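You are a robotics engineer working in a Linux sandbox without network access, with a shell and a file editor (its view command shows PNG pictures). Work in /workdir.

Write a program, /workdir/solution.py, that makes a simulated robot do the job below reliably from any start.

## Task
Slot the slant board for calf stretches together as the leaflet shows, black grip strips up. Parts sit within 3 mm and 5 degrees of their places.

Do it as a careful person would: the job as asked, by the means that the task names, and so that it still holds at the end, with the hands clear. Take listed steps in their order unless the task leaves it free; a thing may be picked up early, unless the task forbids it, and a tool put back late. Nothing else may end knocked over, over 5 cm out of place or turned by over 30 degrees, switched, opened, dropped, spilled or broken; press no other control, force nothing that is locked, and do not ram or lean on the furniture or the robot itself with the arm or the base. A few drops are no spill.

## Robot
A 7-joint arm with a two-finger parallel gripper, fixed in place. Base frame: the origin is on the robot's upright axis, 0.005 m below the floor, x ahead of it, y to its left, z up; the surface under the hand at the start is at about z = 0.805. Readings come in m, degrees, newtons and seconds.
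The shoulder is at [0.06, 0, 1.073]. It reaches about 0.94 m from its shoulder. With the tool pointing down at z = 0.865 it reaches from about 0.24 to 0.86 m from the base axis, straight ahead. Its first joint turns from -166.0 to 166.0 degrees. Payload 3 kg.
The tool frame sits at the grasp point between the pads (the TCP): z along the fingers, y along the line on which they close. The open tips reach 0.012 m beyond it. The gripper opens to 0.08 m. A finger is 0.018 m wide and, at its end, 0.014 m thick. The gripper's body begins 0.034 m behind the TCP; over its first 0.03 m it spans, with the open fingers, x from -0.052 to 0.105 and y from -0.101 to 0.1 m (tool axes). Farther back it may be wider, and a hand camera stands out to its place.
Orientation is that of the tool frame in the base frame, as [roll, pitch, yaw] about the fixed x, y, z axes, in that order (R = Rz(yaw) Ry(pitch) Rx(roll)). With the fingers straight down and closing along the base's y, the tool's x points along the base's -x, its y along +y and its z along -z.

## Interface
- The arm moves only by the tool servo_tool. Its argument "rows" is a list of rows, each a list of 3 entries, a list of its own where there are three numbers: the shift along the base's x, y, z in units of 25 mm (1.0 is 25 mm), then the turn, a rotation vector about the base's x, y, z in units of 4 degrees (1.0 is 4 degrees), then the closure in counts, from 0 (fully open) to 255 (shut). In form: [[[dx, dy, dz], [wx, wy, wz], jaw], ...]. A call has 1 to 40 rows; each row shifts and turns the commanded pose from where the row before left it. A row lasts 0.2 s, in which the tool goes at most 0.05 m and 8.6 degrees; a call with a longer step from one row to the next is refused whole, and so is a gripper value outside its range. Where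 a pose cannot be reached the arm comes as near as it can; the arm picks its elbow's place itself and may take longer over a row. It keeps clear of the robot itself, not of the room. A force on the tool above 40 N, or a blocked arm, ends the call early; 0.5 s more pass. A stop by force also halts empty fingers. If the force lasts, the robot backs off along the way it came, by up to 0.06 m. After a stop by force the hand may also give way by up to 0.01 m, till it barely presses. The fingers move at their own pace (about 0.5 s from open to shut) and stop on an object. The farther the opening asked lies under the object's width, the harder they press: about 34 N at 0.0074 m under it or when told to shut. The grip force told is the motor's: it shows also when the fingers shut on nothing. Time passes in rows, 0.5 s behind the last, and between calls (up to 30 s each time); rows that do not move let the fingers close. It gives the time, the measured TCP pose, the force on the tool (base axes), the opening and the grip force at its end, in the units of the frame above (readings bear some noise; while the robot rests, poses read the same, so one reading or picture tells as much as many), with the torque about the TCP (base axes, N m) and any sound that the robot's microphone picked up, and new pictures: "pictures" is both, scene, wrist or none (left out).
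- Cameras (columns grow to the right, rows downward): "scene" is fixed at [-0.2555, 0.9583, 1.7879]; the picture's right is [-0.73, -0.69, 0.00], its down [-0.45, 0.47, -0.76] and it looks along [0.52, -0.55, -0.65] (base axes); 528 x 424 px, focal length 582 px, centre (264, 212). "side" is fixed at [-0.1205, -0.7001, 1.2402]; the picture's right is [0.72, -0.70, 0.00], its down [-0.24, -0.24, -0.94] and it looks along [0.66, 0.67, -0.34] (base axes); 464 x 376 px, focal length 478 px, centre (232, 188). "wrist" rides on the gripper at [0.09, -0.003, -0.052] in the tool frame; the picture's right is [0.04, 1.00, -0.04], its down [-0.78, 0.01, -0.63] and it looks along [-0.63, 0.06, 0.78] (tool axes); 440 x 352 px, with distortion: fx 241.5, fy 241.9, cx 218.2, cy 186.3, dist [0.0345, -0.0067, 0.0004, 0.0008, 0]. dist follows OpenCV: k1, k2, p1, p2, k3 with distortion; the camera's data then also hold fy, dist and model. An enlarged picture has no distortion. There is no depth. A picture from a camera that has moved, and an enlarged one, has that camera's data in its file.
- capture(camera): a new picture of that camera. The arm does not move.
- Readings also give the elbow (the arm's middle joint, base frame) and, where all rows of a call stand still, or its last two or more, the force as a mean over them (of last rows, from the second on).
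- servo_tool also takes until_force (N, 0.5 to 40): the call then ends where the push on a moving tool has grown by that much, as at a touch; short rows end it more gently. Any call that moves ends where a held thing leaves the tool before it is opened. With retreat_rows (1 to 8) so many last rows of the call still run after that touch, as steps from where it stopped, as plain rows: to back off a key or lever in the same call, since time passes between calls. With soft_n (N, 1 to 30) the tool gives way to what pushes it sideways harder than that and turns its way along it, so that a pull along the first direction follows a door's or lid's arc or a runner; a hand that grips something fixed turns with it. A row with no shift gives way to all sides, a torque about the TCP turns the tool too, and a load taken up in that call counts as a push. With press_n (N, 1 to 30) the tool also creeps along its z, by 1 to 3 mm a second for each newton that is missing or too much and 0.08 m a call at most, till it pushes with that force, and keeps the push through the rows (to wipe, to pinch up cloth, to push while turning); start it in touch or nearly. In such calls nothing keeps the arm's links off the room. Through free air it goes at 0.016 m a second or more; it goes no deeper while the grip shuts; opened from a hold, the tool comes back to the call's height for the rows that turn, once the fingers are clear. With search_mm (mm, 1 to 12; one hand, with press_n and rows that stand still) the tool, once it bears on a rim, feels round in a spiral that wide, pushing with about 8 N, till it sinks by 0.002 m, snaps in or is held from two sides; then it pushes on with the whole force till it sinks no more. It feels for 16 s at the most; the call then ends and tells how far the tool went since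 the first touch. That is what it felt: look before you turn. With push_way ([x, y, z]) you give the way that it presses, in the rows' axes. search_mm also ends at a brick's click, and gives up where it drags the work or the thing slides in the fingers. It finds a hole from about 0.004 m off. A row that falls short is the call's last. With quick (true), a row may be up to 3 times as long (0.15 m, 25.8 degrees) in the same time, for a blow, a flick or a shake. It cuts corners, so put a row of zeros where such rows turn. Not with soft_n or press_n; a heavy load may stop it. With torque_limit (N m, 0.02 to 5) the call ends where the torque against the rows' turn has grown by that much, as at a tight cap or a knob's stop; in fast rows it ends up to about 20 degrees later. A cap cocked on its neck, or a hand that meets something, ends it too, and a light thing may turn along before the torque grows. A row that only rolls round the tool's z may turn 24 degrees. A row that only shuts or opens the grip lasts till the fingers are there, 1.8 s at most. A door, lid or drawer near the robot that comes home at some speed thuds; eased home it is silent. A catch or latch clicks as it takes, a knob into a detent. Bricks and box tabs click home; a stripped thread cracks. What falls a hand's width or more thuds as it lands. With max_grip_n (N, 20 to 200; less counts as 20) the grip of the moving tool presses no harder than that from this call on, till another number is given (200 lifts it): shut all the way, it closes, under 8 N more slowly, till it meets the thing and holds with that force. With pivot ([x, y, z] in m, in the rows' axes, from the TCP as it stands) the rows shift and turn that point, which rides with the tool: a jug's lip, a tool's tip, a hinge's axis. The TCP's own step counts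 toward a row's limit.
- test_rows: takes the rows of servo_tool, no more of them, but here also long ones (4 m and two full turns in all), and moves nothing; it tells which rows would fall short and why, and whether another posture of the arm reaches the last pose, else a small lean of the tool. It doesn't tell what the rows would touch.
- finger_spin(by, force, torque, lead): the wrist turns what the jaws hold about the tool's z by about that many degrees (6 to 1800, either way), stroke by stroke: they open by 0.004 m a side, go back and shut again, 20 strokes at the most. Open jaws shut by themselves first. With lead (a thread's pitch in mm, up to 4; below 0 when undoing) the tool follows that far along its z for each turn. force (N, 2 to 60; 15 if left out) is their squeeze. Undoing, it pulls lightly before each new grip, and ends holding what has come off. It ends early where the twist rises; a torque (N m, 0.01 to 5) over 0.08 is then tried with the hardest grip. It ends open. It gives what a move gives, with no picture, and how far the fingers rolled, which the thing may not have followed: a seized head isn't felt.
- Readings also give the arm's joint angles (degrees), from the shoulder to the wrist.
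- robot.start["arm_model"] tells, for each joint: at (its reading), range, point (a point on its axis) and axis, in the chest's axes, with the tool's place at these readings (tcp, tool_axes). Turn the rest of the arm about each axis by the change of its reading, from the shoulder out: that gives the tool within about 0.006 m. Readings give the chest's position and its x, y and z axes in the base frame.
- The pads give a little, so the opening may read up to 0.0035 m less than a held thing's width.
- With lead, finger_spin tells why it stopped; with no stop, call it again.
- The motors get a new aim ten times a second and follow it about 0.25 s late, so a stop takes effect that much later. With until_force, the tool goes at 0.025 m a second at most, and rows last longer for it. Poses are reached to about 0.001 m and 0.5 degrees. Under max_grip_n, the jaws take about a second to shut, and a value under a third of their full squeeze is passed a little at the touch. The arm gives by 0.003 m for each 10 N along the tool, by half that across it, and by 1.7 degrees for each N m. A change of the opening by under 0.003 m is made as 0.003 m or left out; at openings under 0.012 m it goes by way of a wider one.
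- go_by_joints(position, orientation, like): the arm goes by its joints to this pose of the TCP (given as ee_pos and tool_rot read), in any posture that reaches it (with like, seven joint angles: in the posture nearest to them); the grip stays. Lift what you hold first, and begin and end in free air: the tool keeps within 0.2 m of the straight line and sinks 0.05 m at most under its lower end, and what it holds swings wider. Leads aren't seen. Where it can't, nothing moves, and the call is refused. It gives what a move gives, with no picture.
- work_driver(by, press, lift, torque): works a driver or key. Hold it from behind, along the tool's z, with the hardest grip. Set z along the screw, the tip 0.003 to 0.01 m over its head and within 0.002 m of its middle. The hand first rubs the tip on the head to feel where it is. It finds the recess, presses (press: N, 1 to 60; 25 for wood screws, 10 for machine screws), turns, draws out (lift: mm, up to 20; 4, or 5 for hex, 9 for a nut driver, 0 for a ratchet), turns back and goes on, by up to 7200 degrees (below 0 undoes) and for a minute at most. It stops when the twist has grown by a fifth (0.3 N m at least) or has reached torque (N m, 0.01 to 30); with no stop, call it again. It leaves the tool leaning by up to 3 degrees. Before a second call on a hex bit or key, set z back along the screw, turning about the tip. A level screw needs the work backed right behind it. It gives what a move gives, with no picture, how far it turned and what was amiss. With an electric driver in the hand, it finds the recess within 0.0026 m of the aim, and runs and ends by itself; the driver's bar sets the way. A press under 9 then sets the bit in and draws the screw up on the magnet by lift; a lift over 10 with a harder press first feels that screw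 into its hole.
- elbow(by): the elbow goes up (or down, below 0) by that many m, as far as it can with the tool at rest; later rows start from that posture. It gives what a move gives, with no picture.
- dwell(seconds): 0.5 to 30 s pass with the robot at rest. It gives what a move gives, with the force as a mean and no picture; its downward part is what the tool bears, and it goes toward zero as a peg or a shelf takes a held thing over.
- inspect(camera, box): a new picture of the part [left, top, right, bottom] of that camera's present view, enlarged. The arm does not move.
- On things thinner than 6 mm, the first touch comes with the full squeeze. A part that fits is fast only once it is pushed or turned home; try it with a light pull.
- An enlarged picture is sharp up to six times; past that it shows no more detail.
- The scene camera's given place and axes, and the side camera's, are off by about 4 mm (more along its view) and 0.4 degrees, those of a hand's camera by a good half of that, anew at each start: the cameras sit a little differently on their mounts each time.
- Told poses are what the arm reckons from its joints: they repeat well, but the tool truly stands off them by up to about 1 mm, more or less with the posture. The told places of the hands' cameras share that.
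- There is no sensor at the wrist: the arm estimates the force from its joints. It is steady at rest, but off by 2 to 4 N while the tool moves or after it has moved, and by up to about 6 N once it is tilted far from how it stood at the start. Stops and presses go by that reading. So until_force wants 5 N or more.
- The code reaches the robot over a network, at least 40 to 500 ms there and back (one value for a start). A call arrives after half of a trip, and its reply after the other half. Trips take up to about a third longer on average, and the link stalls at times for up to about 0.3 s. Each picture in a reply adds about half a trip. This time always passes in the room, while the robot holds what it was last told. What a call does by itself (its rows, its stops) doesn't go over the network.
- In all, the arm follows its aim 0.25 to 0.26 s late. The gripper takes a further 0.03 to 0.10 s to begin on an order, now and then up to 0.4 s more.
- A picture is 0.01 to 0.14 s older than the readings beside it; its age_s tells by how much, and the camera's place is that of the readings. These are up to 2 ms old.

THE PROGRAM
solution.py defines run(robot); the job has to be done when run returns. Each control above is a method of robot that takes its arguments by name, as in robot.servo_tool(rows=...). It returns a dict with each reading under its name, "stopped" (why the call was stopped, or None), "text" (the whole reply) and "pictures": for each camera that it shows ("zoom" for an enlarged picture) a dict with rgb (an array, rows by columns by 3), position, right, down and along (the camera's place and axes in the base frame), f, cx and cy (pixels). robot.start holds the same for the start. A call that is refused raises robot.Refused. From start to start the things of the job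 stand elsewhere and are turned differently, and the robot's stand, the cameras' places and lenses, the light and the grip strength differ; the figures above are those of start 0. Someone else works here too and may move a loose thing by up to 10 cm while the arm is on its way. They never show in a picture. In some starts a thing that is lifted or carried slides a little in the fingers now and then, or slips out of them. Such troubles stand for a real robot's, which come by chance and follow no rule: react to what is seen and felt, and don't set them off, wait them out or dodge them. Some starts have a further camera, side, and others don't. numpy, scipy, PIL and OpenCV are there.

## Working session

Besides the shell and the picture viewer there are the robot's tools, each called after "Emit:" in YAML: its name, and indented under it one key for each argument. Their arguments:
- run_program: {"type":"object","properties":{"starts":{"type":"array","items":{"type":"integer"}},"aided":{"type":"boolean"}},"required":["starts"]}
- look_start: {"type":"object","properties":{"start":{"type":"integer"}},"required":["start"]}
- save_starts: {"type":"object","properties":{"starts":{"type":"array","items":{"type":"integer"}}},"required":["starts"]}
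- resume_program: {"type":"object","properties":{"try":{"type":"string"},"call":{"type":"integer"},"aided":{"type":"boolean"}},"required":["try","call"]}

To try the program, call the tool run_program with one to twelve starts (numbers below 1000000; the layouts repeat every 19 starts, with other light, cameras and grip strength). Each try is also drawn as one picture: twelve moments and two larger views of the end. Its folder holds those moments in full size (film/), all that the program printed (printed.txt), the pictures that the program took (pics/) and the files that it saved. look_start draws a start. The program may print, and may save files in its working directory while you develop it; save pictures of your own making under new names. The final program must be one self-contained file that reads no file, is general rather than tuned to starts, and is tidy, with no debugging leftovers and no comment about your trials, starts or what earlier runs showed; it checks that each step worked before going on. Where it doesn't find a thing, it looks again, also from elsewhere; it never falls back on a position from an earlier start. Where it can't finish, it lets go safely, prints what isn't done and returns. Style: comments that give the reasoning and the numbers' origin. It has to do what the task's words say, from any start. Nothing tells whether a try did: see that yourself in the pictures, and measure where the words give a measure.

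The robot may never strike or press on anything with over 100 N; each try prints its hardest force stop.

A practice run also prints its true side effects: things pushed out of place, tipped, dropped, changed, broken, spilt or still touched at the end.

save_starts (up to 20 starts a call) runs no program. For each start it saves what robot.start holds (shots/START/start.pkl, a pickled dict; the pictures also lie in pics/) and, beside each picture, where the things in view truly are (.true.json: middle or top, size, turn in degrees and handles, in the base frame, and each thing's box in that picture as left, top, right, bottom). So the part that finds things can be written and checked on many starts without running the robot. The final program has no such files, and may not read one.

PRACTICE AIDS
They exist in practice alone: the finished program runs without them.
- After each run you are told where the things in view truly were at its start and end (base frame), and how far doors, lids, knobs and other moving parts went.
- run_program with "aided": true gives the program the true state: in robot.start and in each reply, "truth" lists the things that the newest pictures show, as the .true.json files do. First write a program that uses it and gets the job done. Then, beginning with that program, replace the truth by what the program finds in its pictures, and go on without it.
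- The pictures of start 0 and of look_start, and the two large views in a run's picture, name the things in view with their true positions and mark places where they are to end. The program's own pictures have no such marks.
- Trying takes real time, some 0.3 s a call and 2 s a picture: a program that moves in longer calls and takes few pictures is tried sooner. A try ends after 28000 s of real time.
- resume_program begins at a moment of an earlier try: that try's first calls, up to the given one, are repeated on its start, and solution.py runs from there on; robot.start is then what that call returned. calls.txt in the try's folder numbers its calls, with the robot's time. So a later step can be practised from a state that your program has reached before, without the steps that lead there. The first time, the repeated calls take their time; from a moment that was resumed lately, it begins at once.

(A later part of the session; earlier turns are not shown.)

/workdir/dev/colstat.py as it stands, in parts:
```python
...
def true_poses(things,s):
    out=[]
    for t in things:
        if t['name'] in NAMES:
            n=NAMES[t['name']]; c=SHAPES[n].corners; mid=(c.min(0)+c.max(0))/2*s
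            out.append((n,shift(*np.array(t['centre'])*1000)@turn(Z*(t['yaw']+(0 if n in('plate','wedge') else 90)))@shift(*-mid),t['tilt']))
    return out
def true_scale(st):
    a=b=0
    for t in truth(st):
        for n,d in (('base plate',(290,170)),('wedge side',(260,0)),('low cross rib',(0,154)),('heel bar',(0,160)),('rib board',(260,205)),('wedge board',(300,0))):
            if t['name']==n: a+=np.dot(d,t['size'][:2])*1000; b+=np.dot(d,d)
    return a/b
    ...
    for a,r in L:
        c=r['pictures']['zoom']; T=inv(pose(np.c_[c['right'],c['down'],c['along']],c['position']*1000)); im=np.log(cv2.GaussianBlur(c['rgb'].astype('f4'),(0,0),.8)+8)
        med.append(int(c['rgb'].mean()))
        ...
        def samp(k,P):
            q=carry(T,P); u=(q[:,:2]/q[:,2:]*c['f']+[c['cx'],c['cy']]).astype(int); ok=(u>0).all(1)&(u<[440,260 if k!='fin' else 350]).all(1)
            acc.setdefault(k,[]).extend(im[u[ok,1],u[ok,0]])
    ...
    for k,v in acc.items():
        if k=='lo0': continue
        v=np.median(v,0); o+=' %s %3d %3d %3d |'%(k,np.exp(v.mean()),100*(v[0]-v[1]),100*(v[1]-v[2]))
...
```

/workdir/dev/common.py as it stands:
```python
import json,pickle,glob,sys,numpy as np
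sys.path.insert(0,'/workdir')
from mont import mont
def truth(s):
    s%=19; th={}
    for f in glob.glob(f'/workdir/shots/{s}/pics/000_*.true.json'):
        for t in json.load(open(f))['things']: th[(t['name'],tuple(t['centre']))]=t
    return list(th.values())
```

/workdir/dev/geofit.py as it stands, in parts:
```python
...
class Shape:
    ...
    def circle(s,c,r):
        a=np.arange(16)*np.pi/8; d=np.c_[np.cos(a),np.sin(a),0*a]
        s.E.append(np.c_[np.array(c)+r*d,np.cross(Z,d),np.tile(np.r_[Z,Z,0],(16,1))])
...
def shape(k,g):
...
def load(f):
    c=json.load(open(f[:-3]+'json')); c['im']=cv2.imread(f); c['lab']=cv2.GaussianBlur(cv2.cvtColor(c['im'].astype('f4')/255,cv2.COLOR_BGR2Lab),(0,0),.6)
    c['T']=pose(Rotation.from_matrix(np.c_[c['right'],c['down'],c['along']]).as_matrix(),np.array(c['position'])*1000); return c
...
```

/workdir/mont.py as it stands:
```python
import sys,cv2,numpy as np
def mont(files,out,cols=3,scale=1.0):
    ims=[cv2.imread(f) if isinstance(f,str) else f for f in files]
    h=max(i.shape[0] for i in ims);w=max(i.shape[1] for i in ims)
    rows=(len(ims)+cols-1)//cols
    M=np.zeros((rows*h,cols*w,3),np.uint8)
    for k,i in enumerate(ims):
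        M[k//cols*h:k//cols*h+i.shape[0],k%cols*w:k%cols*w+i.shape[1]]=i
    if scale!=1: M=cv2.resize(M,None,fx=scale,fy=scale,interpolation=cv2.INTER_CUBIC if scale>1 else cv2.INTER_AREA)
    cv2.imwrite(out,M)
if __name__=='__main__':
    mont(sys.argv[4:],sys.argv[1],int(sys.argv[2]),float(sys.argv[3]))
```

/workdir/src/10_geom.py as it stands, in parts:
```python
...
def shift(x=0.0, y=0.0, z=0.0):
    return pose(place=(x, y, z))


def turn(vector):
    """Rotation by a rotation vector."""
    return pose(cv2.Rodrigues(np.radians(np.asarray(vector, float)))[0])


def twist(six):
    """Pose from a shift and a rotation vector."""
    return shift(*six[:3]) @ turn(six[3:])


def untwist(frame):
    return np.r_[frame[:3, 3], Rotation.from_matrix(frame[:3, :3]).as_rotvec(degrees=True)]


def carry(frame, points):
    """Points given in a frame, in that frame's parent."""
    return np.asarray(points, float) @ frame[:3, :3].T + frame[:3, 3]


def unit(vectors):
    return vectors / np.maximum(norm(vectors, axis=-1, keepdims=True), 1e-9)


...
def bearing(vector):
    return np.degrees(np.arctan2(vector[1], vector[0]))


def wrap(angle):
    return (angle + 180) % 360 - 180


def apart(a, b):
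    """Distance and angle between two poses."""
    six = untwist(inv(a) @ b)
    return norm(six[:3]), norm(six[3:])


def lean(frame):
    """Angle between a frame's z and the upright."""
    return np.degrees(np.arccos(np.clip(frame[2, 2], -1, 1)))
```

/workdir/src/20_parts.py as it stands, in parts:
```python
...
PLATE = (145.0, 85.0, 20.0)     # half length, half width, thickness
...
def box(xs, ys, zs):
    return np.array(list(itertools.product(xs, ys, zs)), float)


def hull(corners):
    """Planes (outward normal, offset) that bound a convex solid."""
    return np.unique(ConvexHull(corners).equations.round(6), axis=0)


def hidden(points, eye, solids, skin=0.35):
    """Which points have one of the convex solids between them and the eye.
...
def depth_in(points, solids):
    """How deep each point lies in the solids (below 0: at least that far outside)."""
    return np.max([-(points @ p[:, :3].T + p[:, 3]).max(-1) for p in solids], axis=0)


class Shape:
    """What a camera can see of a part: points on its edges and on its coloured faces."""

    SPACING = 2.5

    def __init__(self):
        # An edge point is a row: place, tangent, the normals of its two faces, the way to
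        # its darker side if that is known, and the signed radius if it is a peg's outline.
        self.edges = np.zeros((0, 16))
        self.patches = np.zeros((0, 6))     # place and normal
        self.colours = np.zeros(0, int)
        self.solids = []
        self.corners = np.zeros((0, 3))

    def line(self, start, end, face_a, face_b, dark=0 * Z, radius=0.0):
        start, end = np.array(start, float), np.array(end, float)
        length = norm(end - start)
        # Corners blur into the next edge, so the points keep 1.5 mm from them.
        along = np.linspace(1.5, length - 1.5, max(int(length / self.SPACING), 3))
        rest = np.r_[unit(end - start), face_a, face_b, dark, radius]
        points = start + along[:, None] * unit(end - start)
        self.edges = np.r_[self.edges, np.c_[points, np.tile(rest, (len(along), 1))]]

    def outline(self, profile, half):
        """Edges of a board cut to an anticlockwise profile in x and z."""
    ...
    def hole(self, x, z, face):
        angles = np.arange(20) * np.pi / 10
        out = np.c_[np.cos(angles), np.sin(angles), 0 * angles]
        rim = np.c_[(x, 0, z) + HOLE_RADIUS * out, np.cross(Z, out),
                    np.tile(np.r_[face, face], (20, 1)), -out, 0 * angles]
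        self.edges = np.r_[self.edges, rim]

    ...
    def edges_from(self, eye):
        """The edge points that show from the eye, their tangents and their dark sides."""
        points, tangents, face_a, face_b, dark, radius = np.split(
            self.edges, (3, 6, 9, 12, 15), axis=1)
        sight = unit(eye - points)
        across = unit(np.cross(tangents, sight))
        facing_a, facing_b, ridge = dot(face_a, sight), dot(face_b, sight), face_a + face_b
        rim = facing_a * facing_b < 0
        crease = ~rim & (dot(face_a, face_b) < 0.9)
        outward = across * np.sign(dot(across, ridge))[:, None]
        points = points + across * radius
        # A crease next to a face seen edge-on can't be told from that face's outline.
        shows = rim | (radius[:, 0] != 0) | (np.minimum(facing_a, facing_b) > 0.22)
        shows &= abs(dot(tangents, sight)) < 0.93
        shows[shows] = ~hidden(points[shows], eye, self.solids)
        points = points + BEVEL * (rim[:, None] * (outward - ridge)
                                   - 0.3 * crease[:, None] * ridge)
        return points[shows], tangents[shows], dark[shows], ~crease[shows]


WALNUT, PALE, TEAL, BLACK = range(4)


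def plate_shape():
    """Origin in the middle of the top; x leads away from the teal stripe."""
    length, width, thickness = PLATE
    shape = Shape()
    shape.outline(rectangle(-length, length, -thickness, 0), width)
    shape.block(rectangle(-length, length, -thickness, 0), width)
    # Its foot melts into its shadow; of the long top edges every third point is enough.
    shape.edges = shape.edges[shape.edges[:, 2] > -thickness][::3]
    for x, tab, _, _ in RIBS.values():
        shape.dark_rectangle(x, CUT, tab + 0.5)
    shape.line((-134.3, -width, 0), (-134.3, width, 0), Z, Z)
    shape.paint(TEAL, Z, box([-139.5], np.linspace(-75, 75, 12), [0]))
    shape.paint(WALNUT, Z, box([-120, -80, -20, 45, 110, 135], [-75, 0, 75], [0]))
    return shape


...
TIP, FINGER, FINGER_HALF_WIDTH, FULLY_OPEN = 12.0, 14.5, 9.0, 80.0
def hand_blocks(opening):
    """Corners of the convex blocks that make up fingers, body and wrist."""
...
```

```bash
cd /workdir; sed -i "s/if k=='lo0': continue/if k=='lo0' or not v: continue/; s/260 if k!='fin' else 350/350/" dev/colstat.py; python3 dev/colstat.py 2>&1 | tail -10; python3 - <<'E'
import sys; sys.path.insert(0,'dev')
from colstat import *
for st in range(12):
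    L=pickle.load(open(f'runs/006_start{st}/log.pkl','rb'))[:5]; s=true_scale(st)
    th={(t['name'],tuple(t['centre'])):t for a,r in L for t in r['truth']}
    if st in (0,7): print(sorted({k[0] for k in th}))
    lf=[t for t in th.values() if 'leaflet' in t['name']]; w=[t for t in th.values() if t['name']=='wedge side']
    if lf and w:
        F=shift(*np.array(lf[0]['centre'])*1000)@turn(Z*lf[0]['yaw']); print(st,lf[0]['size'],[carry(inv(F),np.array(t['centre'])*1000).round() for t in w])
E
```

```text
2 1.062  fin 256  -1   1 | pl0  79  35  48 | pl2 122 -51   1 | ta0  85  34  36 | we1 166  18  33 | he2  97 -84  -2 | sl1 155  22  43 | sl3  77  12   9 | [150, 129, 119, 138, 122]
3 0.953  fin 260   0   1 | pl0 100  34  26 | pl2 147 -33   9 | ta0  86  29  48 | we1 176  19  32 | he2 123 -67  -1 | sl1 183  13  33 | sl3  80  11  15 | [177, 147, 168, 153, 159]
4 1.005  fin 229   1   7 | pl0  71  36  36 | pl2 111 -50  17 | ta0  69  33  37 | we1 142  10  40 | he2  97 -67  10 | sl1 169  15  42 | sl3  73   7  18 | [133, 125, 117, 102, 99]
5 1.02  fin 253  -4  -1 | pl0  76  22  25 | pl2 112 -67   4 | ta0  72  28  46 | we1 152   7  21 | he2  91 -82 -12 | sl1 184  10  42 | sl3  81  -1  11 | [122, 130, 134, 110, 108]
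6 0.962  fin 209   6   0 | pl0  65  33  39 | pl2  98 -50  -6 | ta0  67  32  37 | we1 140  16  34 | he2  93 -75   2 | sl1 139  23  29 | sl3  57  15   8 | [107, 115, 108, 99, 96]
7 0.934  fin 245  -2   4 | pl0  75  32  28 | pl2 103 -62  15 | ta0  76  33  35 | we1 156  12  32 | he2  98 -98  15 | sl1 150  19  27 | sl3  61   4  10 | [115, 117, 117, 117, 121]
8 0.978  fin 202   8   7 | pl0  74  42  22 | pl2 109 -29  17 | ta0  60  42  39 | we1 130  27  33 | he2  73 -52   8 | sl1 149  28  27 | sl3  64  26  13 | [119, 117, 96, 97, 103]
9 0.974  fin 227  -5   0 | pl0  71  27  24 | pl2 108 -59   0 | ta0  64  21  36 | we1 119  11  32 | he2  89 -79   1 | sl1 136  12  32 | sl3  59   5   8 | [102, 97, 111, 100, 112]
10 0.976  fin 251  -8  -1 | pl0  94  26  44 | pl2 152 -60  -6 | ta0  88  30  40 | we1 157  13  31 | he2 109 -85   5 | sl1 167  12  48 | sl3  72   6  14 | [151, 143, 146, 144, 137]
11 0.989  fin 222   9  -5 | pl0  86  38   9 | pl2 102 -38   2 | ta0  67  38  11 | we1 155  25  14 | he2  97 -51 -11 | sl1 147  33  18 | sl3  59  18  -3 | [122, 118, 111, 104, 103]
['add key', 'base plate', 'clear key', 'heel bar', 'hold timer', 'low cross rib', 'rib board', 'start key', 'tall cross rib', 'tread board', 'tread slat', 'wedge board', 'wedge side']
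['add key', 'base plate', 'clear key', 'heel bar', 'hold timer', 'low cross rib', 'rib board', 'start key', 'tall cross rib', 'tread board', 'tread slat', 'wedge board', 'wedge side']
```

```bash
cd /workdir; cat > src/30_vision.py <<'E'

# --------------------------------------------------------------------------------------
# Seeing: a coarse search by edges and colours, then a fit of the model's edges.
# --------------------------------------------------------------------------------------

class Part:
    """A part of the kit. Its pose is in the base frame or, while held, in the tool's."""

    def __init__(self, name, frame, scale, held=False):
        self.name, self.pose, self.scale, self.held = name, frame, scale, held
        self.shape = SHAPES[name]
        self.score = 0.0

    def at(self, frame, held=False):
        return Part(self.name, frame, self.scale, held)

    def stretched(self, tool=None):
        """The pose with the scale in it: from nominal sizes to the base frame."""
        frame = tool @ self.pose if self.held else self.pose
        return frame @ np.diag([self.scale] * 3 + [1])

    def solids(self, tool=None):
        back = inv(self.stretched(tool)) * self.scale
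        return [planes @ back for planes in self.shape.solids]

    def corners(self, tool=None):
        return carry(self.stretched(tool), self.shape.corners)

    def middle(self):
        corners = self.shape.corners
        return carry(self.stretched(), (corners.min(0) + corners.max(0)) / 2)


def ramp(values, zero, one):
    return np.clip((values - zero) / (one - zero), 0, 1)


def sample(image, pixels, how=cv2.INTER_LINEAR):
    """The image at an array of (column, row), of any shape."""
    flat = pixels.reshape(len(pixels), -1, 2).astype(np.float32)
    values = cv2.remap(image, flat, None, how, borderMode=cv2.BORDER_REPLICATE)
    return values.reshape(pixels.shape[:-1] + image.shape[2:])


class Camera:
    """What is learnt about a camera: how it sits off its told pose, and its mean grey."""

    def __init__(self):
        self.error = np.eye(4)
        self.grey = 128.0


def camera_pose(picture):
    axes = np.c_[picture["right"], picture["down"], picture["along"]]
    return pose(Rotation.from_matrix(axes).as_matrix(), 1000 * np.array(picture["position"]))


class View:
    """An enlarged (so undistorted) picture, with the hand's state when it was taken."""

    DIRECTIONS = 8
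    # Brightness and two colour differences. Colour counts more, as shadows have none.
    OPPONENT = np.array([[1 / 3, 1 / 3, 1 / 3], [0.9, -0.9, 0], [0.4, 0.4, -0.8]], np.float32)

    def __init__(self, picture, camera, tool, opening):
        self.camera, self.tool = camera, tool
        self.told = camera_pose(picture)
        self.focal = picture["f"]
        self.centre = np.array([picture["cx"], picture["cy"]]) - 0.5
        self.rgb = cv2.GaussianBlur(np.asarray(picture["rgb"], np.float32), (0, 0), 0.6)
        self.size = np.array(self.rgb.shape[1::-1])
        self.hand = [hull(carry(tool, block)) for block in hand_blocks(opening)]
        self.plans = {}

    @property
    def pose(self):
        return self.told @ self.camera.error

    @property
    def eye(self):
        return self.pose[:3, 3]

    def project(self, points):
        local = carry(inv(self.pose), points)
        return local[..., :2] / np.maximum(local[..., 2:], 1) * self.focal + self.centre

    def frames(self, pixels, margin=3):
        return ((pixels > margin) & (pixels < self.size - 1 - margin)).all(-1)

    def shows(self, points, others=()):
        """Which points are in the picture, behind neither the hand nor the other parts."""
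        result = self.frames(self.project(points))
        result[result] = ~hidden(points[result], self.eye, self.hand, skin=-2.5)
        solids = [planes for other in others for planes in other.solids(self.tool)]
        result[result] = ~hidden(points[result], self.eye, solids, skin=-0.3)
        return result

    def edge_points(self, part, others=()):
        """Shape.edges_from for this picture; the points are still in the part's frame."""
        frame = part.stretched(self.tool)
        rows = part.shape.edges_from(carry(inv(frame), self.eye))
        shows = self.shows(carry(frame, rows[0]), [o for o in others if o is not part])
        return [row[shows] for row in rows]

    def colours(self, rgb):
        """How well pixels go with each of the kit's four colours, from 0 to 1.

        The bounds are wide, for the light, the camera and the wood all vary."""
        red, green, blue = np.moveaxis(np.log(rgb + 8), -1, 0)
        bright = (red + green + blue) / 3 - np.log(self.camera.grey)
        walnut = ramp(red - green, 0.06, 0.16) * ramp(bright, 0.1, -0.2)
        pale = ramp(bright, -0.6, -0.25) * ramp(red - blue, 0.05, 0.25)
        teal = ramp(green - red, 0.05, 0.25) * ramp(abs(green - blue), 0.45, 0.25)
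        black = ramp(bright, -0.05, -0.35) * ramp(abs(red - blue), 0.7, 0.45)
        return np.array([walnut * ramp(red - blue, 0.25, 0.42), pale, teal, black])

    def plan(self, height, cell):
        """The picture redrawn as a ground plan on a level plane, as maps of how near an
        edge of each direction is, followed by the four colour maps.

        Returns the maps and the place of their first cell."""
        key = round(height), cell
        if key not in self.plans:
            eye = self.eye
            corners = box([0, self.size[0]], [0, self.size[1]], [self.focal])
            rays = (corners - np.r_[self.centre, 0]) @ self.pose[:3, :3].T
            spread = rays[:, :2] / np.maximum(-rays[:, 2:], 1) * (eye[2] - height)
            middle = spread.mean(0) if abs(spread).max() < 1500 else 0 * spread[0]
            spread = np.clip(spread, middle - 650, middle + 650) + eye[:2]
            origin, end = spread.min(0) - 2 * cell, spread.max(0) + 2 * cell
            xs, ys = np.meshgrid(*map(np.arange, origin, end, (cell, cell)), indexing="ij")
            pixels = self.project(np.dstack([xs, ys, 0 * xs + height]))
            rgb = sample(self.rgb, pixels)
            tone = np.log(rgb + 15) @ self.OPPONENT.T
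            by_x = cv2.Sobel(tone, -1, 0, 1, scale=0.25)
            by_y = cv2.Sobel(tone, -1, 1, 0, scale=0.25)
            cosine, sine = dot(by_x, by_x) - dot(by_y, by_y), 2 * dot(by_x, by_y)
            power = np.hypot(cosine, sine)
            # Wood grain gives steps of up to 10 %, which count half.
            strength, normal = power / (power + 0.1 ** 2), np.arctan2(sine, cosine) / 2
            inside = self.frames(pixels)
            maps = []
            for angle in np.arange(self.DIRECTIONS) * np.pi / self.DIRECTIONS:
                edge = (strength * np.sin(normal - angle) ** 8 * inside).astype(np.float32)
                maps.append(cv2.GaussianBlur(cv2.dilate(edge, np.ones((3, 3))), (0, 0), 0.8))
            self.plans[key] = (255 * np.r_[maps, self.colours(rgb) * inside]).astype(np.uint8), origin
        return self.plans[key]


def facing_patches(part, view):
    """The part's colour patches that face the camera, in the base frame."""
    frame = part.stretched(view.tool)
    points, normals = np.split(part.shape.patches, 2, axis=1)
    facing = dot(normals, unit(carry(inv(frame), view.eye) - points)) > 0.3
    return carry(frame, points[facing]), part.shape.colours[facing]


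def sweep(view, part, table, radius, step, turns, count):
    """The best of the poses that come of sliding and turning the part where it rests."""
    cell = max(step / 2, 1.0)
    maps, origin = view.plan(table, cell)
    eye, middle = view.eye, part.middle()
    moves = np.arange(-radius, radius + step / 2, step)
    frames = [shift(*middle) @ turn(angle * Z) @ shift(*-middle) @ part.pose for angle in turns]

    def look_up(points, layers):
        gain = (eye[2] - table) / (eye[2] - points[:, 2:])
        rows, columns = (
            np.clip(np.rint((eye[k] + (points[:, k:k + 1] + moves - eye[k]) * gain - origin[k])
                            / cell), 0, maps.shape[k + 1] - 1).astype(np.int32) for k in (0, 1))
        rows = (rows + layers[:, None].astype(np.int32) * maps.shape[1]) * maps.shape[2]
        return maps.ravel().take(rows[:, :, None] + columns[:, None, :])

    scores = np.zeros((len(frames), len(moves), len(moves)), np.float32)
    for score, frame in zip(scores, frames):
        turned = part.at(frame)
        stretched = turned.stretched()
        points, tangents, _, bold = part.shape.edges_from(carry(inv(stretched), eye))
        some = np.flatnonzero(bold)[::max(bold.sum() // 70, 1)]
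        points, tangents = carry(stretched, points[some]), tangents[some] @ frame[:3, :3].T
        flat = tangents[:, :2] + (points - eye)[:, :2] * tangents[:, 2:] / (eye[2] - points[:, 2:])
        layers = np.rint(bearing(flat.T) / 180 * View.DIRECTIONS) % View.DIRECTIONS
        score += look_up(points, layers).sum(0, np.int32) / (255 * len(points))
        patches, colours = facing_patches(turned, view)
        agree = look_up(patches, View.DIRECTIONS + colours)
        for colour in set(colours):
            score *= agree[colours == colour].mean(0, np.float32) / 255
    found = []
    for _ in range(count):
        k, i, j = np.unravel_index(scores.argmax(), scores.shape)
        found.append(part.at(shift(moves[i], moves[j]) @ frames[k]))
        found[-1].score = scores[k, i, j]
        scores[np.ix_(abs(wrap(np.array(turns) - turns[k])) < 25,
                      abs(moves - moves[i]) < 21, abs(moves - moves[j]) < 21)] = 0
    return found


class Match:
    """Edges of the picture that lie within `reach` pixels of a part's edge points."""

    def __init__(self, view, part, others, reach_mm, least_reach=2.0):
        self.view, self.part = view, part
        points, tangents, dark, bold = view.edge_points(part, others)
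        self.points, self.bold = points, bold
        if not len(points):
            return
        frame = part.stretched(view.tool)
        places = carry(frame, points)
        pixels = view.project(places)
        along = unit(view.project(carry(frame, points + 0.1 * tangents)) - pixels)
        self.normals = normals = along[:, ::-1] * (1, -1)
        darker = np.sign(dot(view.project(carry(frame, points + 0.1 * dark)) - pixels, normals))
        self.per_mm = view.focal / norm(places - view.eye, axis=1)
        reach = np.clip(reach_mm * self.per_mm, least_reach, 40)[:, None]
        self.reach = reach[:, 0]
        steps = np.arange(-np.ceil(reach.max()) - 1, np.ceil(reach.max()) + 1.1, 0.5)
        # Three parallel cuts across each edge point, averaged against the grain.
        cuts = (pixels[:, None, None] + steps[:, None, None] * normals[:, None, None]
                + np.array([[-1.5], [0], [1.5]]) * along[:, None, None])
        profile = sample(view.rgb, cuts, cv2.INTER_CUBIC).mean(2) @ View.OPPONENT.T
        change = profile[:, 2:] - profile[:, :-2]
        size = norm(change, axis=2)
        before, here, after = size[:, :-2], size[:, 1:-1], size[:, 2:]
        contrast = here / (profile[:, 2:-2, 0] + 40)
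        peak = (here >= before) & (here > after) & (abs(steps[2:-2]) <= reach)
        peak &= change[:, 1:-1, 0] * darker[:, None] <= 0
        merit = peak * contrast ** 0.7 * np.exp(-(steps[2:-2] / reach) ** 2)
        best = np.arange(len(points)), merit.argmax(1)
        curve = np.minimum(before[best] - 2 * here[best] + after[best], -1e-6)
        self.offsets = steps[2:-2][best[1]] + np.clip(
            0.25 * (before[best] - after[best]) / curve, -0.5, 0.5)
        self.pixels = pixels + self.offsets[:, None] * normals
        # Below 1 % a pixel an edge is lost in the camera's grain.
        self.weights = peak[best] * ramp(contrast[best], 0.008, 0.05)

    def errors(self):
        """Distances to the matched edges in pixels, and how they change with the part's
        pose, the camera's pose and the scale."""
        view, part = self.view, self.part
        to_camera = inv(view.pose) @ part.stretched(view.tool)
        local = carry(to_camera, self.points)
        ratio = local[:, :2] / local[:, 2:]
        errors = dot(ratio * view.focal + view.centre - self.pixels, self.normals)
        slope = np.c_[self.normals, -dot(ratio, self.normals)] * view.focal / local[:, 2:]
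        own = slope @ to_camera[:3, :3] / part.scale
        by_part = np.c_[own, np.radians(np.cross(self.points * part.scale, own))]
        by_camera = -np.c_[slope, np.radians(np.cross(local, slope))]
        return errors, by_part, by_camera, dot(own, self.points)


def fit(parts, views, slack, others=(), reaches=(4, 2.5, 1.5, 1, 0.6), camera_slack=None,
        scale_slack=1e-6):
    """Move the parts until their edges lie on those in the pictures.

    slack says how far each part may be from its pose, along and about its own axes. With
    camera_slack, the camera of the last view is corrected too; with scale_slack, the scale."""
    count, camera = len(parts), views[-1].camera
    firsts = [part.pose for part in parts]
    first_error, first_scale = camera.error, parts[0].scale
    stiffness = 1 / np.r_[np.broadcast_to(slack, (count, 6)).ravel(),
                          camera_slack or [1e-4] * 6, scale_slack] ** 2
    everything = list(parts) + [other for other in others if other not in parts]
    for reach in reaches:
        matches = [(k, Match(view, part, everything, reach))
                   for k, part in enumerate(parts) for view in views]
        for _ in range(4):
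            gone = [untwist(inv(first) @ part.pose) for first, part in zip(firsts, parts)]
            gone += [untwist(inv(first_error) @ camera.error), [parts[0].scale - first_scale]]
            curvature, gradient = np.diag(stiffness), stiffness * np.concatenate(gone)
            for k, match in matches:
                if len(match.points):
                    errors, by_part, by_camera, by_scale = match.errors()
                    slopes = np.c_[by_part, by_camera * (match.view.camera is camera), by_scale]
                    # Cauchy weights: a point that has caught a foreign edge counts little.
                    weights = match.weights / (1 + (4 * errors / match.reach) ** 2)
                    columns = np.r_[6 * k:6 * k + 6, 6 * count:6 * count + 7]
                    curvature[np.ix_(columns, columns)] += slopes.T * weights @ slopes
                    gradient[columns] += slopes.T @ (weights * errors)
            step = -np.linalg.solve(curvature, gradient)
            for k, part in enumerate(parts):
                part.pose = part.pose @ twist(step[6 * k:6 * k + 6])
                part.scale += step[-1]
            if camera_slack:
                camera.error = camera.error @ twist(step[-7:-1])


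def judge(part, views, others=(), within=0.5):
    """How well the pictures bear out the part's pose, from 0 to 1: the share of its edge
    points that have an edge `within` so many mm (or a pixel), times the shares of its
    patches that have their colour."""
    hits, seen, agree = [], 0, {}
    for view in views:
        match = Match(view, part, others, 4 * within, least_reach=3.5)
        if len(match.points):
            near = abs(match.offsets) < np.maximum(within * match.per_mm, 0.8)
            hits.extend((near * ramp(match.weights, 0, 0.5))[match.bold])
            seen += match.bold.sum()
        patches, colours = facing_patches(part, view)
        shows = view.shows(patches, [other for other in others if other is not part])
        if shows.any():
            likeness = view.colours(sample(view.rgb, view.project(patches[shows])))
            for k, colour in enumerate(colours[shows]):
                agree.setdefault(colour, []).append(likeness[colour, k])
    # A handful of points could match anything.
    return sum(hits) / max(seen, 30) * np.prod([np.mean(v) for v in agree.values()])


def clash(part, others):
    """Whether the part takes up the same room as one of the others."""
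    for other in others:
        for a, b in ((part, other), (other, part)):
            points, normals = np.split(a.shape.patches, 2, axis=1)
            if (depth_in(carry(a.stretched(), points - 4 * normals), b.solids()) > -2).mean() > 0.1:
                return True
    return False

E
cat > src/35_find.py <<'E'

def resting(name, scale, height, place, roll=0.0):
    """A part at rest on a level surface, upright or rolled about its length."""
    part = Part(name, turn(roll * X), scale)
    middle, foot = part.middle(), part.corners()[:, 2].min()
    return part.at(shift(place[0] - middle[0], place[1] - middle[1], height - foot) @ part.pose)


def rest_slack(part):
    """Slack for fit(): what lies may lean on a felt board's edge, what stands is upright."""
    stands = part.name not in BARS and lean(part.pose) < 30
    return [10, 10, 4, 0.3, 0.3, 5] if stands else [8, 8, 8, 5, 5, 5]


def candidates(view, name, scale, table, place, radius, rolls=(0,), count=3):
    """Rough poses for a part of that name within `radius` of a place."""
    # All but the plate and the wedges look the same after half a turn.
    turns = np.arange(0, 360, 3.0) if name in ("plate", "wedge") else np.arange(0, 180, 4.0)
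    height = table if name == "plate" else table + 0.75 * FELT
    return [found for roll in rolls for found in
            sweep(view, resting(name, scale, height, place, roll), table, radius, 5, turns, count)]


def sharpen(rough, view, views, table, others):
    """A rough pose from one view made exact with all views, and judged."""
    part = sweep(view, rough, table, 6, 2, np.arange(-3, 3.1), 1)[0]
    fit([part], [view], np.array(rest_slack(part)) / 4, others, (2.5, 1.5))
    fit([part], views, rest_slack(part), others)
    part.score = judge(part, views, others)
    return part


def views_on(views, point):
    """The views that have the point well inside, the steepest first."""
    around = point + box([-50, 50], [-50, 50], [0])
    steep = {view: unit(view.eye - point)[2] for view in views if view.shows(around).sum() >= 3}
    return [view for view in sorted(steep, key=steep.get, reverse=True) if steep[view] > 0.5]


def work_area(height, spacing=180):
    """Middles of the tiles that cover what the arm can reach in front of the robot."""
    tiles = box(np.arange(-180, 1000, spacing), np.arange(-900, 1000, spacing), [height])
    reach = norm(tiles[:, :2] - (60, 0), axis=1)
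    return tiles[(reach > 250) & (reach < 980)]


def find_parts(views, name, scale, table, wanted, known, rolls=(0,), tiles=None):
    """Up to `wanted` parts of that name besides the known ones, the surest first."""
    roughs = []
    for tile in work_area(table + 30) if tiles is None else tiles:
        for view in views_on(views, tile)[:2]:
            roughs += [(r, view) for r in candidates(view, name, scale, table, tile, 95, rolls)]
    roughs.sort(key=lambda pair: -pair[0].score)
    found, tried = [], 0
    for rough, view in roughs:
        sure = [part for part in found if part.score > SURE]
        if len(sure) >= wanted + 1 or tried >= 8 + 4 * wanted or rough.score < 0.15:
            break
        if not clash(rough, list(known) + sure):
            tried += 1
            near = [view] + [v for v in views_on(views, rough.middle()) if v is not view][:2]
            part = sharpen(rough, view, near, table, list(known) + sure)
            part.rough=rough.score
            if -5 < part.corners()[:, 2].min() - table < 30:
                found.append(part)
    chosen = []
    for part in sorted(found, key=lambda p: -p.score):
        if part.score > LIKELY and not clash(part, list(known) + chosen):
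            chosen.append(part)
    return chosen[:wanted]

SURE, LIKELY = 0.65, 0.1
E
cat > dev/tfind.py <<'E'
from colstat import *
import time
for f in ('30_vision','35_find'): exec(open(f'/workdir/src/{f}.py').read())
def tool_of(a): return pose(Rotation.from_euler('xyz',a['tool_rot'],degrees=True).as_matrix(),np.array(a['ee_pos'])*1000)
def err(p,TP):
    best=None
    for n,F,tl in TP:
        if n==p.name:
            d=p.middle()-Part(n,F,p.scale).middle(); a=wrap(bearing(p.pose[:3,0])-bearing(F[:3,0]))
            if n not in('plate','wedge'): a=wrap(2*a)/2
            if best is None or norm(d)<best[0]: best=(norm(d),a)
    return best
if __name__=='__main__':
  for st in map(int,sys.argv[1:]):
    s=true_scale(st); L=pickle.load(open(f'runs/006_start{st}/log.pkl','rb'))[:5]; cam=Camera()
    V=[View(r['pictures']['zoom'],cam,tool_of(a),80) for a,r in L]; cam.grey=np.median([v.rgb.mean() for v in V])
    TP=true_poses(truth(st),s); table=[F[2,3] for n,F,_ in TP if n=='plate'][0]-20*s; known=[]; t0=time.time(); o=''
    for n,k in (('plate',1),('tall rib',1),('heel bar',1),('low rib',1),('wedge',2),('slat',5)):
        P=find_parts(V,n,s,table,k+1,known); known+=P[:k]
        o+=' %s:'%n[:2]+' '.join('%d/%d%s'%(p.score*100,p.rough*100,'' if err(p,TP)[0]<6 and abs(err(p,TP)[1])<3 else '(X%d)'%err(p,TP)[0]) for p in P)
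    print(st,o,'%.0fs'%(time.time()-t0),flush=True)
E
export OMP_NUM_THREADS=1 OPENBLAS_NUM_THREADS=1; python3 dev/tfind.py 0 1 2 3 4 5 > /tmp/a.txt 2>&1 & python3 dev/tfind.py 6 7 8 9 10 11 2>&1 | tail -8; wait; tail -8 /tmp/a.txt
```

```text
6  pl:93/86 ta:78/82 44/75(X296) he:91/82 41/31(X997) lo:85/77 66/55(X367) we:60/70(X566) 50/74(X409) 45/69(X410) sl:88/70(X11) 75/74 70/68 69/85 55/52 37/41(X301) 30s
7  pl:94/90 ta:82/76 64/84(X236) he:87/88 47/30(X915) lo:78/81 60/86(X328) we:87/76 57/84(X308) 43/75(X583) sl:79/88 78/91 69/88 68/66 66/67 45/31(X258) 30s
8  pl:93/85 ta:77/73 43/59(X334) he:83/89 50/30(X1002) lo:63/76 27/61(X457) we:80/79(X233) 36/66(X365) 35/68(X382) sl:82/83 79/86 65/87(X6) 64/70(X6) 39/42(X364) 23/27(X252) 35s
9  pl:84/79 ta:78/74 32/60(X255) he:84/87 60/27(X1032) lo:76/75 40/63(X167) we:81/66 62/67(X649) 46/63(X309) sl:81/73 76/86 67/53 63/82 57/65 39/36(X367) 30s
10  pl:82/90 ta:81/81(X8) 41/61(X286) he:83/80(X9) 25/23(X331) lo:78/75(X7) 45/59(X190) we:63/75(X367) 57/81(X316) 37/77(X359) sl:76/86 74/94(X6) 70/39 68/86 41/51(X345) 37/40(X217) 31s
11  pl:87/74 ta:91/82 63/82(X709) he:99/85 25/20(X920) lo:84/76 61/63(X373) we:87/79 84/79(X584) 65/88(X846) sl:81/88 79/76 76/93 74/70 68/92 36/29(X278) 31s
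0  pl:99/83 15/15(X530) ta:82/82 53/56(X300) he:97/87 36/19(X1049) lo:67/61(X325) 64/80 we:58/68(X349) 53/82(X469) 46/69(X326) sl:69/80 69/65 60/57 60/61 48/42 38/49(X293) 26s
1  pl:83/86(X6) ta:82/80(X7) 70/44(X424) he:84/85(X8) 32/23(X955) lo:67/78(X7) 62/55(X632) we:61/66(X277) 56/65(X322) 46/69(X521) sl:71/90 70/81(X6) 70/95 61/60(X13) 37/45(X398) 22/40(X283) 32s
2  pl:83/92(X6) 11/22(X242) ta:85/79 33/56(X375) he:98/84(X8) 21/19(X126) lo:76/73 31/58(X208) we:63/78(X504) 50/78(X323) 46/79(X441) sl:85/90(X6) 80/78(X6) 80/93 78/65(X6) 76/73(X9) 66/31(X264) 28s
3  pl:98/90 ta:85/78 48/52(X253) he:90/86 lo:82/73 51/54(X192) we:78/65 64/65(X382) 59/63(X348) sl:79/89 74/60 70/79 68/85 65/86 31/43(X251) 37s
4  pl:83/89 ta:74/71 34/66(X80) he:73/85(X12) lo:69/76 44/62(X252) we:47/80(X302) 36/80(X318) 31/76(X440) sl:81/89(X11) 81/91(X9) 78/71 71/77 66/84(X12) 32/28(X104) 29s
5  pl:95/91 ta:82/82 42/52(X265) he:83/86 24/20(X934) lo:79/83 48/47(X627) we:71/75(X729) 51/68(X382) 36/77(X334) sl:81/91 77/88 76/71(X8) 56/63 52/62(X6) 37/48(X269) 39s
```

```bash
cd /workdir; python3 - <<'E'
import re
p='src/20_parts.py'; s=open(p).read()
s=s.replace('''        # An edge point is a row: place, tangent, the normals of its two faces, the way to
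        # its darker side if that is known, and the signed radius if it is a peg's outline.
        self.edges = np.zeros((0, 16))''','''        # An edge point is a row: place, tangent, the normals of its two faces, the way to
        # its darker side if that is known, the signed radius if it is a peg's outline, and
        # its kind.
        self.edges = np.zeros((0, 17))''')
s=s.replace('''        rest = np.r_[unit(end - start), face_a, face_b, dark, radius]''','''        kind = ROUND if radius else LONG if abs(end - start)[0] > 30 else SHORT
        rest = np.r_[unit(end - start), face_a, face_b, dark, radius, kind]''')
s=s.replace("-out, 0 * angles]","-out,\n                    np.tile([0, ROUND], (20, 1))]")
s=s.replace('''        """The edge points that show from the eye, their tangents and their dark sides."""
        points, tangents, face_a, face_b, dark, radius = np.split(
            self.edges, (3, 6, 9, 12, 15), axis=1)''','''        """The edge points that show from the eye, their tangents, dark sides and kinds."""
        points, tangents, face_a, face_b, dark, radius, kind = np.split(
            self.edges, (3, 6, 9, 12, 15, 16), axis=1)''')
s=s.replace("return points[shows], tangents[shows], dark[shows], ~crease[shows]","kind = np.where(crease, CREASE, kind[:, 0])\n        return points[shows], tangents[shows], dark[shows], kind[shows]")
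s=s.replace('''class Shape:''','''# Kinds of edge. Any straight line in the room passes for a lengthwise edge; a part is told
# by its short and round ones. Creases (between two faces that both show) may be faint.
LONG, SHORT, ROUND, CREASE = range(4)
WALNUT, PALE, TEAL, BLACK = range(4)


class Shape:''').replace('''WALNUT, PALE, TEAL, BLACK = range(4)


def plate_shape''','def plate_shape')
open(p,'w').write(s)
p='src/30_vision.py'; s=open(p).read()
s=s.replace('''        points, tangents, _, bold = part.shape.edges_from(carry(inv(stretched), eye))
        some = np.flatnonzero(bold)[::max(bold.sum() // 70, 1)]
''','''        points, tangents, _, kinds = part.shape.edges_from(carry(inv(stretched), eye))
        some = np.concatenate([thinned(np.flatnonzero(kinds == kind), 36) for kind in (LONG, SHORT)])
''')
s=s.replace('''        score += look_up(points, layers).sum(0, np.int32) / (255 * len(points))
''','''        near = look_up(points, layers).reshape((2, -1) + score.shape)
        score += np.sqrt((near.mean(1, np.float32) / 255).prod(0))
''')
s=s.replace('''def sample(image''','''def thinned(rows, count):
    return rows[np.linspace(0, len(rows) - 1, count).round().astype(int)]


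def sample(image''')
s=s.replace('''        points, tangents, dark, bold = view.edge_points(part, others)
        self.points, self.bold = points, bold''','''        points, tangents, dark, self.kinds = view.edge_points(part, others)
        self.points = points''')
a=s.index('def judge'); b=s.index('def clash')
s=s[:a]+'''def judge(part, views, others=(), within=0.5):
    """How well the pictures bear out the part's pose, from 0 to 1: by the shares of each
    kind of edge point that have an edge `within` so many mm (or a pixel), and the shares
    of each colour's patches that have their colour."""
    hits, agree = {}, {}
    for view in views:
        match = Match(view, part, others, 4 * within, least_reach=3.5)
        if len(match.points):
            near = abs(match.offsets) < np.maximum(within * match.per_mm, 0.8)
            for kind, hit in zip(match.kinds, near * ramp(match.weights, 0, 0.5)):
                hits.setdefault(kind, []).append(hit)
        patches, colours = facing_patches(part, view)
        shows = view.shows(patches, [other for other in others if other is not part])
        if shows.any():
            likeness = view.colours(sample(view.rgb, view.project(patches[shows])))
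            for k, colour in enumerate(colours[shows]):
                agree.setdefault(colour, []).append(likeness[colour, k])
    # A handful of points could match anything, so each kind starts with a few misses.
    kinds = [kind for kind in (LONG, SHORT, ROUND) if len(hits.get(kind, ())) > 5]
    if len(kinds) < 2:
        return 0.0
    edges = np.prod([sum(hits[kind]) / (len(hits[kind]) + 3) for kind in kinds])
    return edges ** (1 / len(kinds)) * np.prod([np.mean(v) for v in agree.values()])


'''+s[b:]
open(p,'w').write(s)
E
cat > src/40_arm.py <<'E'

# --------------------------------------------------------------------------------------
# The arm and its camera.
# --------------------------------------------------------------------------------------

class Trouble(Exception):
    """A step did not work."""


DOWN = turn(180 * Y)    # fingers down, the camera looking along +x


def tool_axes(heading, pitch=0.0):
    """The camera looks towards the heading; pitch turns it further down."""
    return turn(heading * Z) @ turn(pitch * Y) @ DOWN


def between(a, b, share):
    step = untwist(inv(a) @ b) * share
    return a @ twist(step)


class Arm:
    def __init__(self, robot):
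        self.robot = robot
        self.take(robot.start)
        # Rows count from the commanded pose, which the sticky joints miss by some 0.5 mm.
        self.aim = self.pose
        self.jaw = self.counts(self.opening)
        model = robot.start["arm_model"]
        self.shoulder = 1000 * (np.array(robot.start["chest position"]) + model["point"][0])
        self.lens = robot.start["pictures"]["wrist"]
        self.mount = inv(self.pose) @ camera_pose(self.lens)
        self.camera = Camera()

    def take(self, reply):
        self.reply = reply
        self.pose = pose(Rotation.from_euler("xyz", reply["tool_rot"], degrees=True).as_matrix(),
                         1000 * np.array(reply["ee_pos"]))
        self.opening = 1000 * reply["gripper_width"]
        self.force = np.array(reply["wrist_force"])

    @staticmethod
    def counts(opening):
        return int(np.clip(round(255 * (1 - opening / FULLY_OPEN)), 0, 255))

    def send(self, frames, **options):
        """One row for each pose. Returns why the arm stopped early, or None."""
        for first in range(0, len(frames), 40):
            rows = []
            for frame in frames[first:first + 40]:
                spin = untwist(pose(frame[:3, :3] @ self.aim[:3, :3].T))[3:]
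                rows.append([((frame - self.aim)[:3, 3] / 25).tolist(), (spin / 4).tolist(),
                             self.jaw])
                self.aim = frame
            self.take(self.robot.servo_tool(rows=rows, **options))
            distance, angle = apart(self.aim, self.pose)
            if self.reply["stopped"] or "press_n" in options or distance > 6 or angle > 3:
                self.aim = self.pose
                return self.reply["stopped"] or "fell short"
        return None

    def move(self, goal, speed=150.0, **options):
        """Straight to the goal, at so many mm a second."""
        distance, angle = apart(self.aim, goal)
        count = int(max(distance / (0.2 * speed), angle / min(speed / 10, 8))) + 1
        return self.send([between(self.aim, goal, (k + 1) / count) for k in range(count)],
                         **options)

    def set_jaws(self, opening, **options):
        self.jaw = self.counts(opening)
        self.send([self.aim] * 2, **options)

    def polar(self, frame):
        """A tool pose as bearing from the shoulder, reach, height, turn of the hand against
        that bearing, and tilt. The wrist turns from -119 to 209 degrees in these terms."""
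        out = frame[:3, 3] - self.shoulder
        tilt = np.cross(-Z, frame[:3, 2])
        tilt = unit(tilt) * np.degrees(np.arccos(np.clip(-frame[2, 2], -1, 1)))
        heading = bearing(-(turn(-tilt) @ frame)[:3, 0])
        azimuth = bearing(out)
        return np.r_[azimuth, norm(out[:2]), frame[2, 3], wrap(heading - azimuth - 45) + 45,
                     carry(turn(-azimuth * Z), tilt)]

    def from_polar(self, polar):
        azimuth, reach, height, hand = polar[:4]
        return (shift(*self.shoulder[:2]) @ turn(azimuth * Z) @ shift(reach, 0, height)
                @ turn(polar[4:]) @ tool_axes(hand))

    def spare_reach(self, frame):
        """How much farther the arm could stretch. Its last bend lies 207 mm behind the
        TCP, and the links from there to the shoulder add up to 807 mm."""
        wrist = carry(frame, -207 * Z) - self.shoulder
        along = wrist @ frame[:3, 2]
        return 719 - np.hypot(np.sqrt(wrist @ wrist - along ** 2) - 88, along)

    def drawn_in(self, frame, spare=15.0):
        """The pose, moved towards the robot as far as it takes to be in easy reach."""
        polar = self.polar(frame)
        while self.spare_reach(self.from_polar(polar)) < spare:
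            polar[1] -= 2
        return self.from_polar(polar)

    def travel(self, goal, height):
        """Round the robot to the goal, crossing over at no less than the height."""
        start, end = self.polar(self.aim), self.polar(goal)
        stations = [start]
        for polar in (start, end):
            raised = shift(z=max(height - polar[2], 0)) @ self.from_polar(polar)
            stations.append(self.polar(self.drawn_in(raised)))
        stations = np.array(stations + [end])
        # Rows of at most 42 mm and 7.5 degrees, the first and last ones shorter.
        legs = np.diff(stations, axis=0)
        lengths = norm(np.c_[np.radians(legs[:, 0]) * stations[:, 1].max(), legs[:, 1:3]], axis=1)
        angles = abs(legs[:, 0] + legs[:, 3]) + norm(legs[:, 4:], axis=1) + abs(legs[:, 0]) / 2
        marks = np.r_[0, np.cumsum(np.maximum(lengths / 42, angles / 7.5) + 1e-6)]
        steps = np.r_[0.3, 0.6, np.ones(int(marks[-1])), 0.6, 0.3]
        moments = np.cumsum(steps) / steps.sum() * marks[-1]
        path = np.transpose([np.interp(moments, marks, column) for column in stations.T])
        stopped = self.send([self.from_polar(polar) for polar in path])
        if stopped:
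            raise Trouble(f"the arm stopped on its way ({stopped})")

    def viewpoint(self, point, distance, heading, pitch):
        """A tool pose that has the point in the middle of the camera's clear field, which
        lies 28 degrees off the fingers."""
        axes = tool_axes(heading, pitch)
        ahead = self.mount[:3, 3] + carry(turn(-28 * Y), distance * Z)
        return self.drawn_in(shift(*(point - carry(axes, ahead))) @ axes)

    def look(self, points=None):
        """A picture from the hand's camera, enlarged to frame the points."""
        size = np.array(self.lens["rgb"].shape[1::-1])
        low, high = 0 * size, size
        if points is not None:
            local = carry(inv(self.pose @ self.mount), points)
            ratio = np.clip(local[:, :2] / np.maximum(local[:, 2:], 1), -1.3, 1.3)
            bulge = 1 + self.lens.get("dist", [0])[0] * dot(ratio, ratio)[:, None]
            pixels = ratio * bulge * self.lens["f"] + (self.lens["cx"], self.lens["cy"])
            low, high = np.clip([pixels.min(0) - 8, pixels.max(0) + 8], 0, size)
            half = size * np.clip(((high - low) / size).max(), 0.25, 1) / 2
            middle = np.clip((low + high) / 2, half, size - half)
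            low, high = middle - half, middle + half
        reply = self.robot.inspect(camera="wrist", box=[int(v) for v in (*low, *high)])
        return View(reply["pictures"]["zoom"], self.camera, self.pose, self.opening)

    def settle(self, goal, points, axis, within=0.25, tries=8):
        """Nudge the tool until the points (in its frame) are where the goal has them, seen
        along the axis. The joints stick and then jump, so this takes a few goes."""
        for _ in range(tries):
            misses = carry(goal, points) - carry(self.pose, points)
            across = misses - np.outer(misses @ axis, axis)
            if norm(across, axis=1).max() < within and abs(misses @ axis).max() < 1:
                return
            spin = untwist(pose(goal[:3, :3] @ self.pose[:3, :3].T))[3:]
            middle = carry(self.pose, points).mean(0)
            self.send([shift(*(middle + 0.6 * misses.mean(0))) @ turn(0.6 * axis * (spin @ axis))
                       @ shift(*-middle) @ self.aim])

E
cat > dev/hooks.py <<'E'

# ---- development hooks ----
import pickle, time, traceback
_LOG = []; _T0 = time.time(); _views = []; _ov = {}; _f = open('trace.txt', 'w')
def dbg(*a):
    print(*[np.round(x, 2) if isinstance(x, (np.ndarray, float, np.floating)) else x for x in a], file=_f, flush=True)
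np.set_printoptions(suppress=True, linewidth=200)
class _Spy:
    def __init__(s, r): s.r = r; s.start = r.start; s.Refused = r.Refused; s.n = 0; s.truth = {}
    def __getattr__(s, k):
        def f(**a):
            s.n += 1
            r = getattr(s.r, k)(**a)
            if 'truth' in r and k == 'inspect': _LOG.append((s.n, r['truth']))
            if 'ee_pos' in r:
                extra = [l for l in r['text'].split('\n') if l.split(':')[0] not in ('time_s','ee_pos','tool_rot','wrist_force','wrist_torque','gripper_width','finger_force','joint angles','elbow','chest position','chest axes')]
                dbg('   #%d t%.0f' % (s.n, r['time_s']), len(a.get('rows', [])), {q: v for q, v in a.items() if q not in ('rows', 'push_way')} or '', np.array(r['ee_pos']) * 1000, 'F', r['wrist_force'], 'w', round(r['gripper_width'] * 1000, 1), r['finger_force'], 'q', np.array(r['joint angles']).astype(int), *extra)
            return r
        return f
_look = Arm.look
def look(self, *a, **k):
    v = _look(self, *a, **k); v.id = self.robot.n; _views.append((v.id, v.tool, self.opening)); return v
Arm.look = look
_judge = judge
def judge(part, views, others=(), *a, **k):
    sc = _judge(part, views, others, *a, **k)
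    for v in views:
        pts = v.edge_points(part, others)[0]
        _ov.setdefault(getattr(v, 'id', 0), []).append((part.name, part.held, part.pose, part.scale, sc, v.project(carry(part.stretched(v.tool), pts)).astype('f2')))
    return sc
_run = run
def run(robot):
    spy = _Spy(robot)
    try: _run(spy)
    except Exception: dbg(traceback.format_exc()); raise
    finally:
        dbg('real', time.time() - _T0, 'cpu', time.process_time())
        pickle.dump(dict(truth=_LOG, views=_views, ov=_ov, cam=[(c.error, c.grey) for c in _cams]), open('log.pkl', 'wb'))
_cams = []; _ci = Camera.__init__
def _cinit(self): _ci(self); _cams.append(self)
Camera.__init__ = _cinit
E
cat > dev/show.py <<'E'
import sys,pickle,cv2,numpy as np,glob
sys.path.insert(0,'/workdir')
from mont import mont
d=glob.glob(f'/workdir/runs/{sys.argv[1]}')[0]; L=pickle.load(open(d+'/log.pkl','rb')); cols=int(sys.argv[2]); k=float(sys.argv[3]); ims=[]
for a in sys.argv[4:]:
    n=abs(int(a)); im=cv2.imread(f'{d}/pics/{n:03d}_zoom.png'); im=(255*(im/255.)**.8).astype('u1'); im=cv2.resize(im,None,fx=k,fy=k,interpolation=cv2.INTER_CUBIC if k>1 else cv2.INTER_AREA)
    for name,held,P,s,sc,px in L['ov'].get(int(a),[]):
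        for p in px.astype('f4'): cv2.circle(im,tuple(np.round(((p+.5)*k-.5)*8).astype(int)),5,(0,255,0) if sc>.5 else (0,0,255),-1,cv2.LINE_AA,3)
    cv2.putText(im,str(n),(3,14),0,.5,(0,255,255)); ims.append(im)
mont(ims,'/workdir/pics/a.png',cols)
E
cat > src/50_job.py <<'E'

class Job:
    def __init__(self, robot):
        self.arm = Arm(robot)

    def scan(self, azimuths, reach, height, pitch):
        arm, views = self.arm, []
        here = arm.polar(arm.pose)[0]
        for azimuth in sorted(azimuths, reverse=here > np.mean(azimuths)):
            arm.travel(arm.from_polar([azimuth, reach, height, 0, 0, pitch, 0]), height - 40)
            around = shift(*arm.shoulder[:2]) @ turn(azimuth * Z)
            views.append(arm.look(None if reach < 500 else carry(around, box([430, 900], [-260, 260], [height - 400]))))
        return views

    def find_plate(self):
        arm = self.arm
        table = arm.shoulder[2] - 272
        views = self.scan(range(-40, 81, 30), 430, table + 360, 15)
        arm.camera.grey = np.median([view.rgb.mean() for view in views])
        plates = []
        for scale in (0.93, 1.0, 1.07):
            plates += find_parts(views, "plate", scale, table, 1, [])
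        plate = max(plates, key=lambda p: p.score)
        dbg('plates', [(round(p.score, 2), p.pose[:3, 3].round()) for p in plates])
        middle = plate.pose[:3, 3]
        azimuth = bearing(middle - arm.shoulder)
        close = []
        for hand, pitch, distance in ((0, 30, 330), (-85, 10, 330), (0, -10, 330), (90, 15, 260), (175, 10, 330)):
            arm.travel(arm.viewpoint(middle, distance, azimuth + hand, pitch), table + 220)
            close.append(arm.look(plate.corners()))
        fit([plate], close, [10, 10, 15, 0.1, 0.1, 3], reaches=(8, 5, 3), scale_slack=0.05)
        fit([plate], close, [10, 10, 10, 0.1, 0.1, 3], camera_slack=[2, 2, 3, 0.3, 0.3, 0.3], scale_slack=0.05)
        dbg('plate', judge(plate, close), untwist(plate.pose), plate.scale * 100, untwist(arm.camera.error))
        self.plate, self.scale = plate, plate.scale
        self.table = plate.pose[2, 3] - PLATE[2] * plate.scale
        arm.travel(shift(*middle) @ shift(z=200) @ tool_axes(azimuth), table + 220)
        arm.set_jaws(0)
        goal = shift(*carry(plate.pose, [15, 0, TIP])) @ tool_axes(azimuth)
        arm.move(shift(z=8) @ goal)
        arm.move(shift(z=-6) @ goal, 8, until_force=6)
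        dbg('touch', arm.pose[2, 3] - goal[2, 3], arm.force)
        arm.send([arm.aim] * 2)
        dbg('touch', arm.pose[2, 3] - goal[2, 3], arm.force)
        arm.move(shift(z=20) @ goal)
        dbg('touch', (arm.pose - goal)[:3, 3], arm.force)
        arm.jaw = 0
        self.views = views + self.scan(azimuth + np.arange(-57, 58, 19), 620, table + 400, 20)


def run(robot):
    job = Job(robot)
    job.find_plate()
E
cat > build.sh <<'E'
#!/bin/bash
cd /workdir; cat src/*.py dev/hooks.py > solution.py; python3 -m py_compile solution.py
E
chmod +x build.sh; ./build.sh
```

```text
(no output)
```

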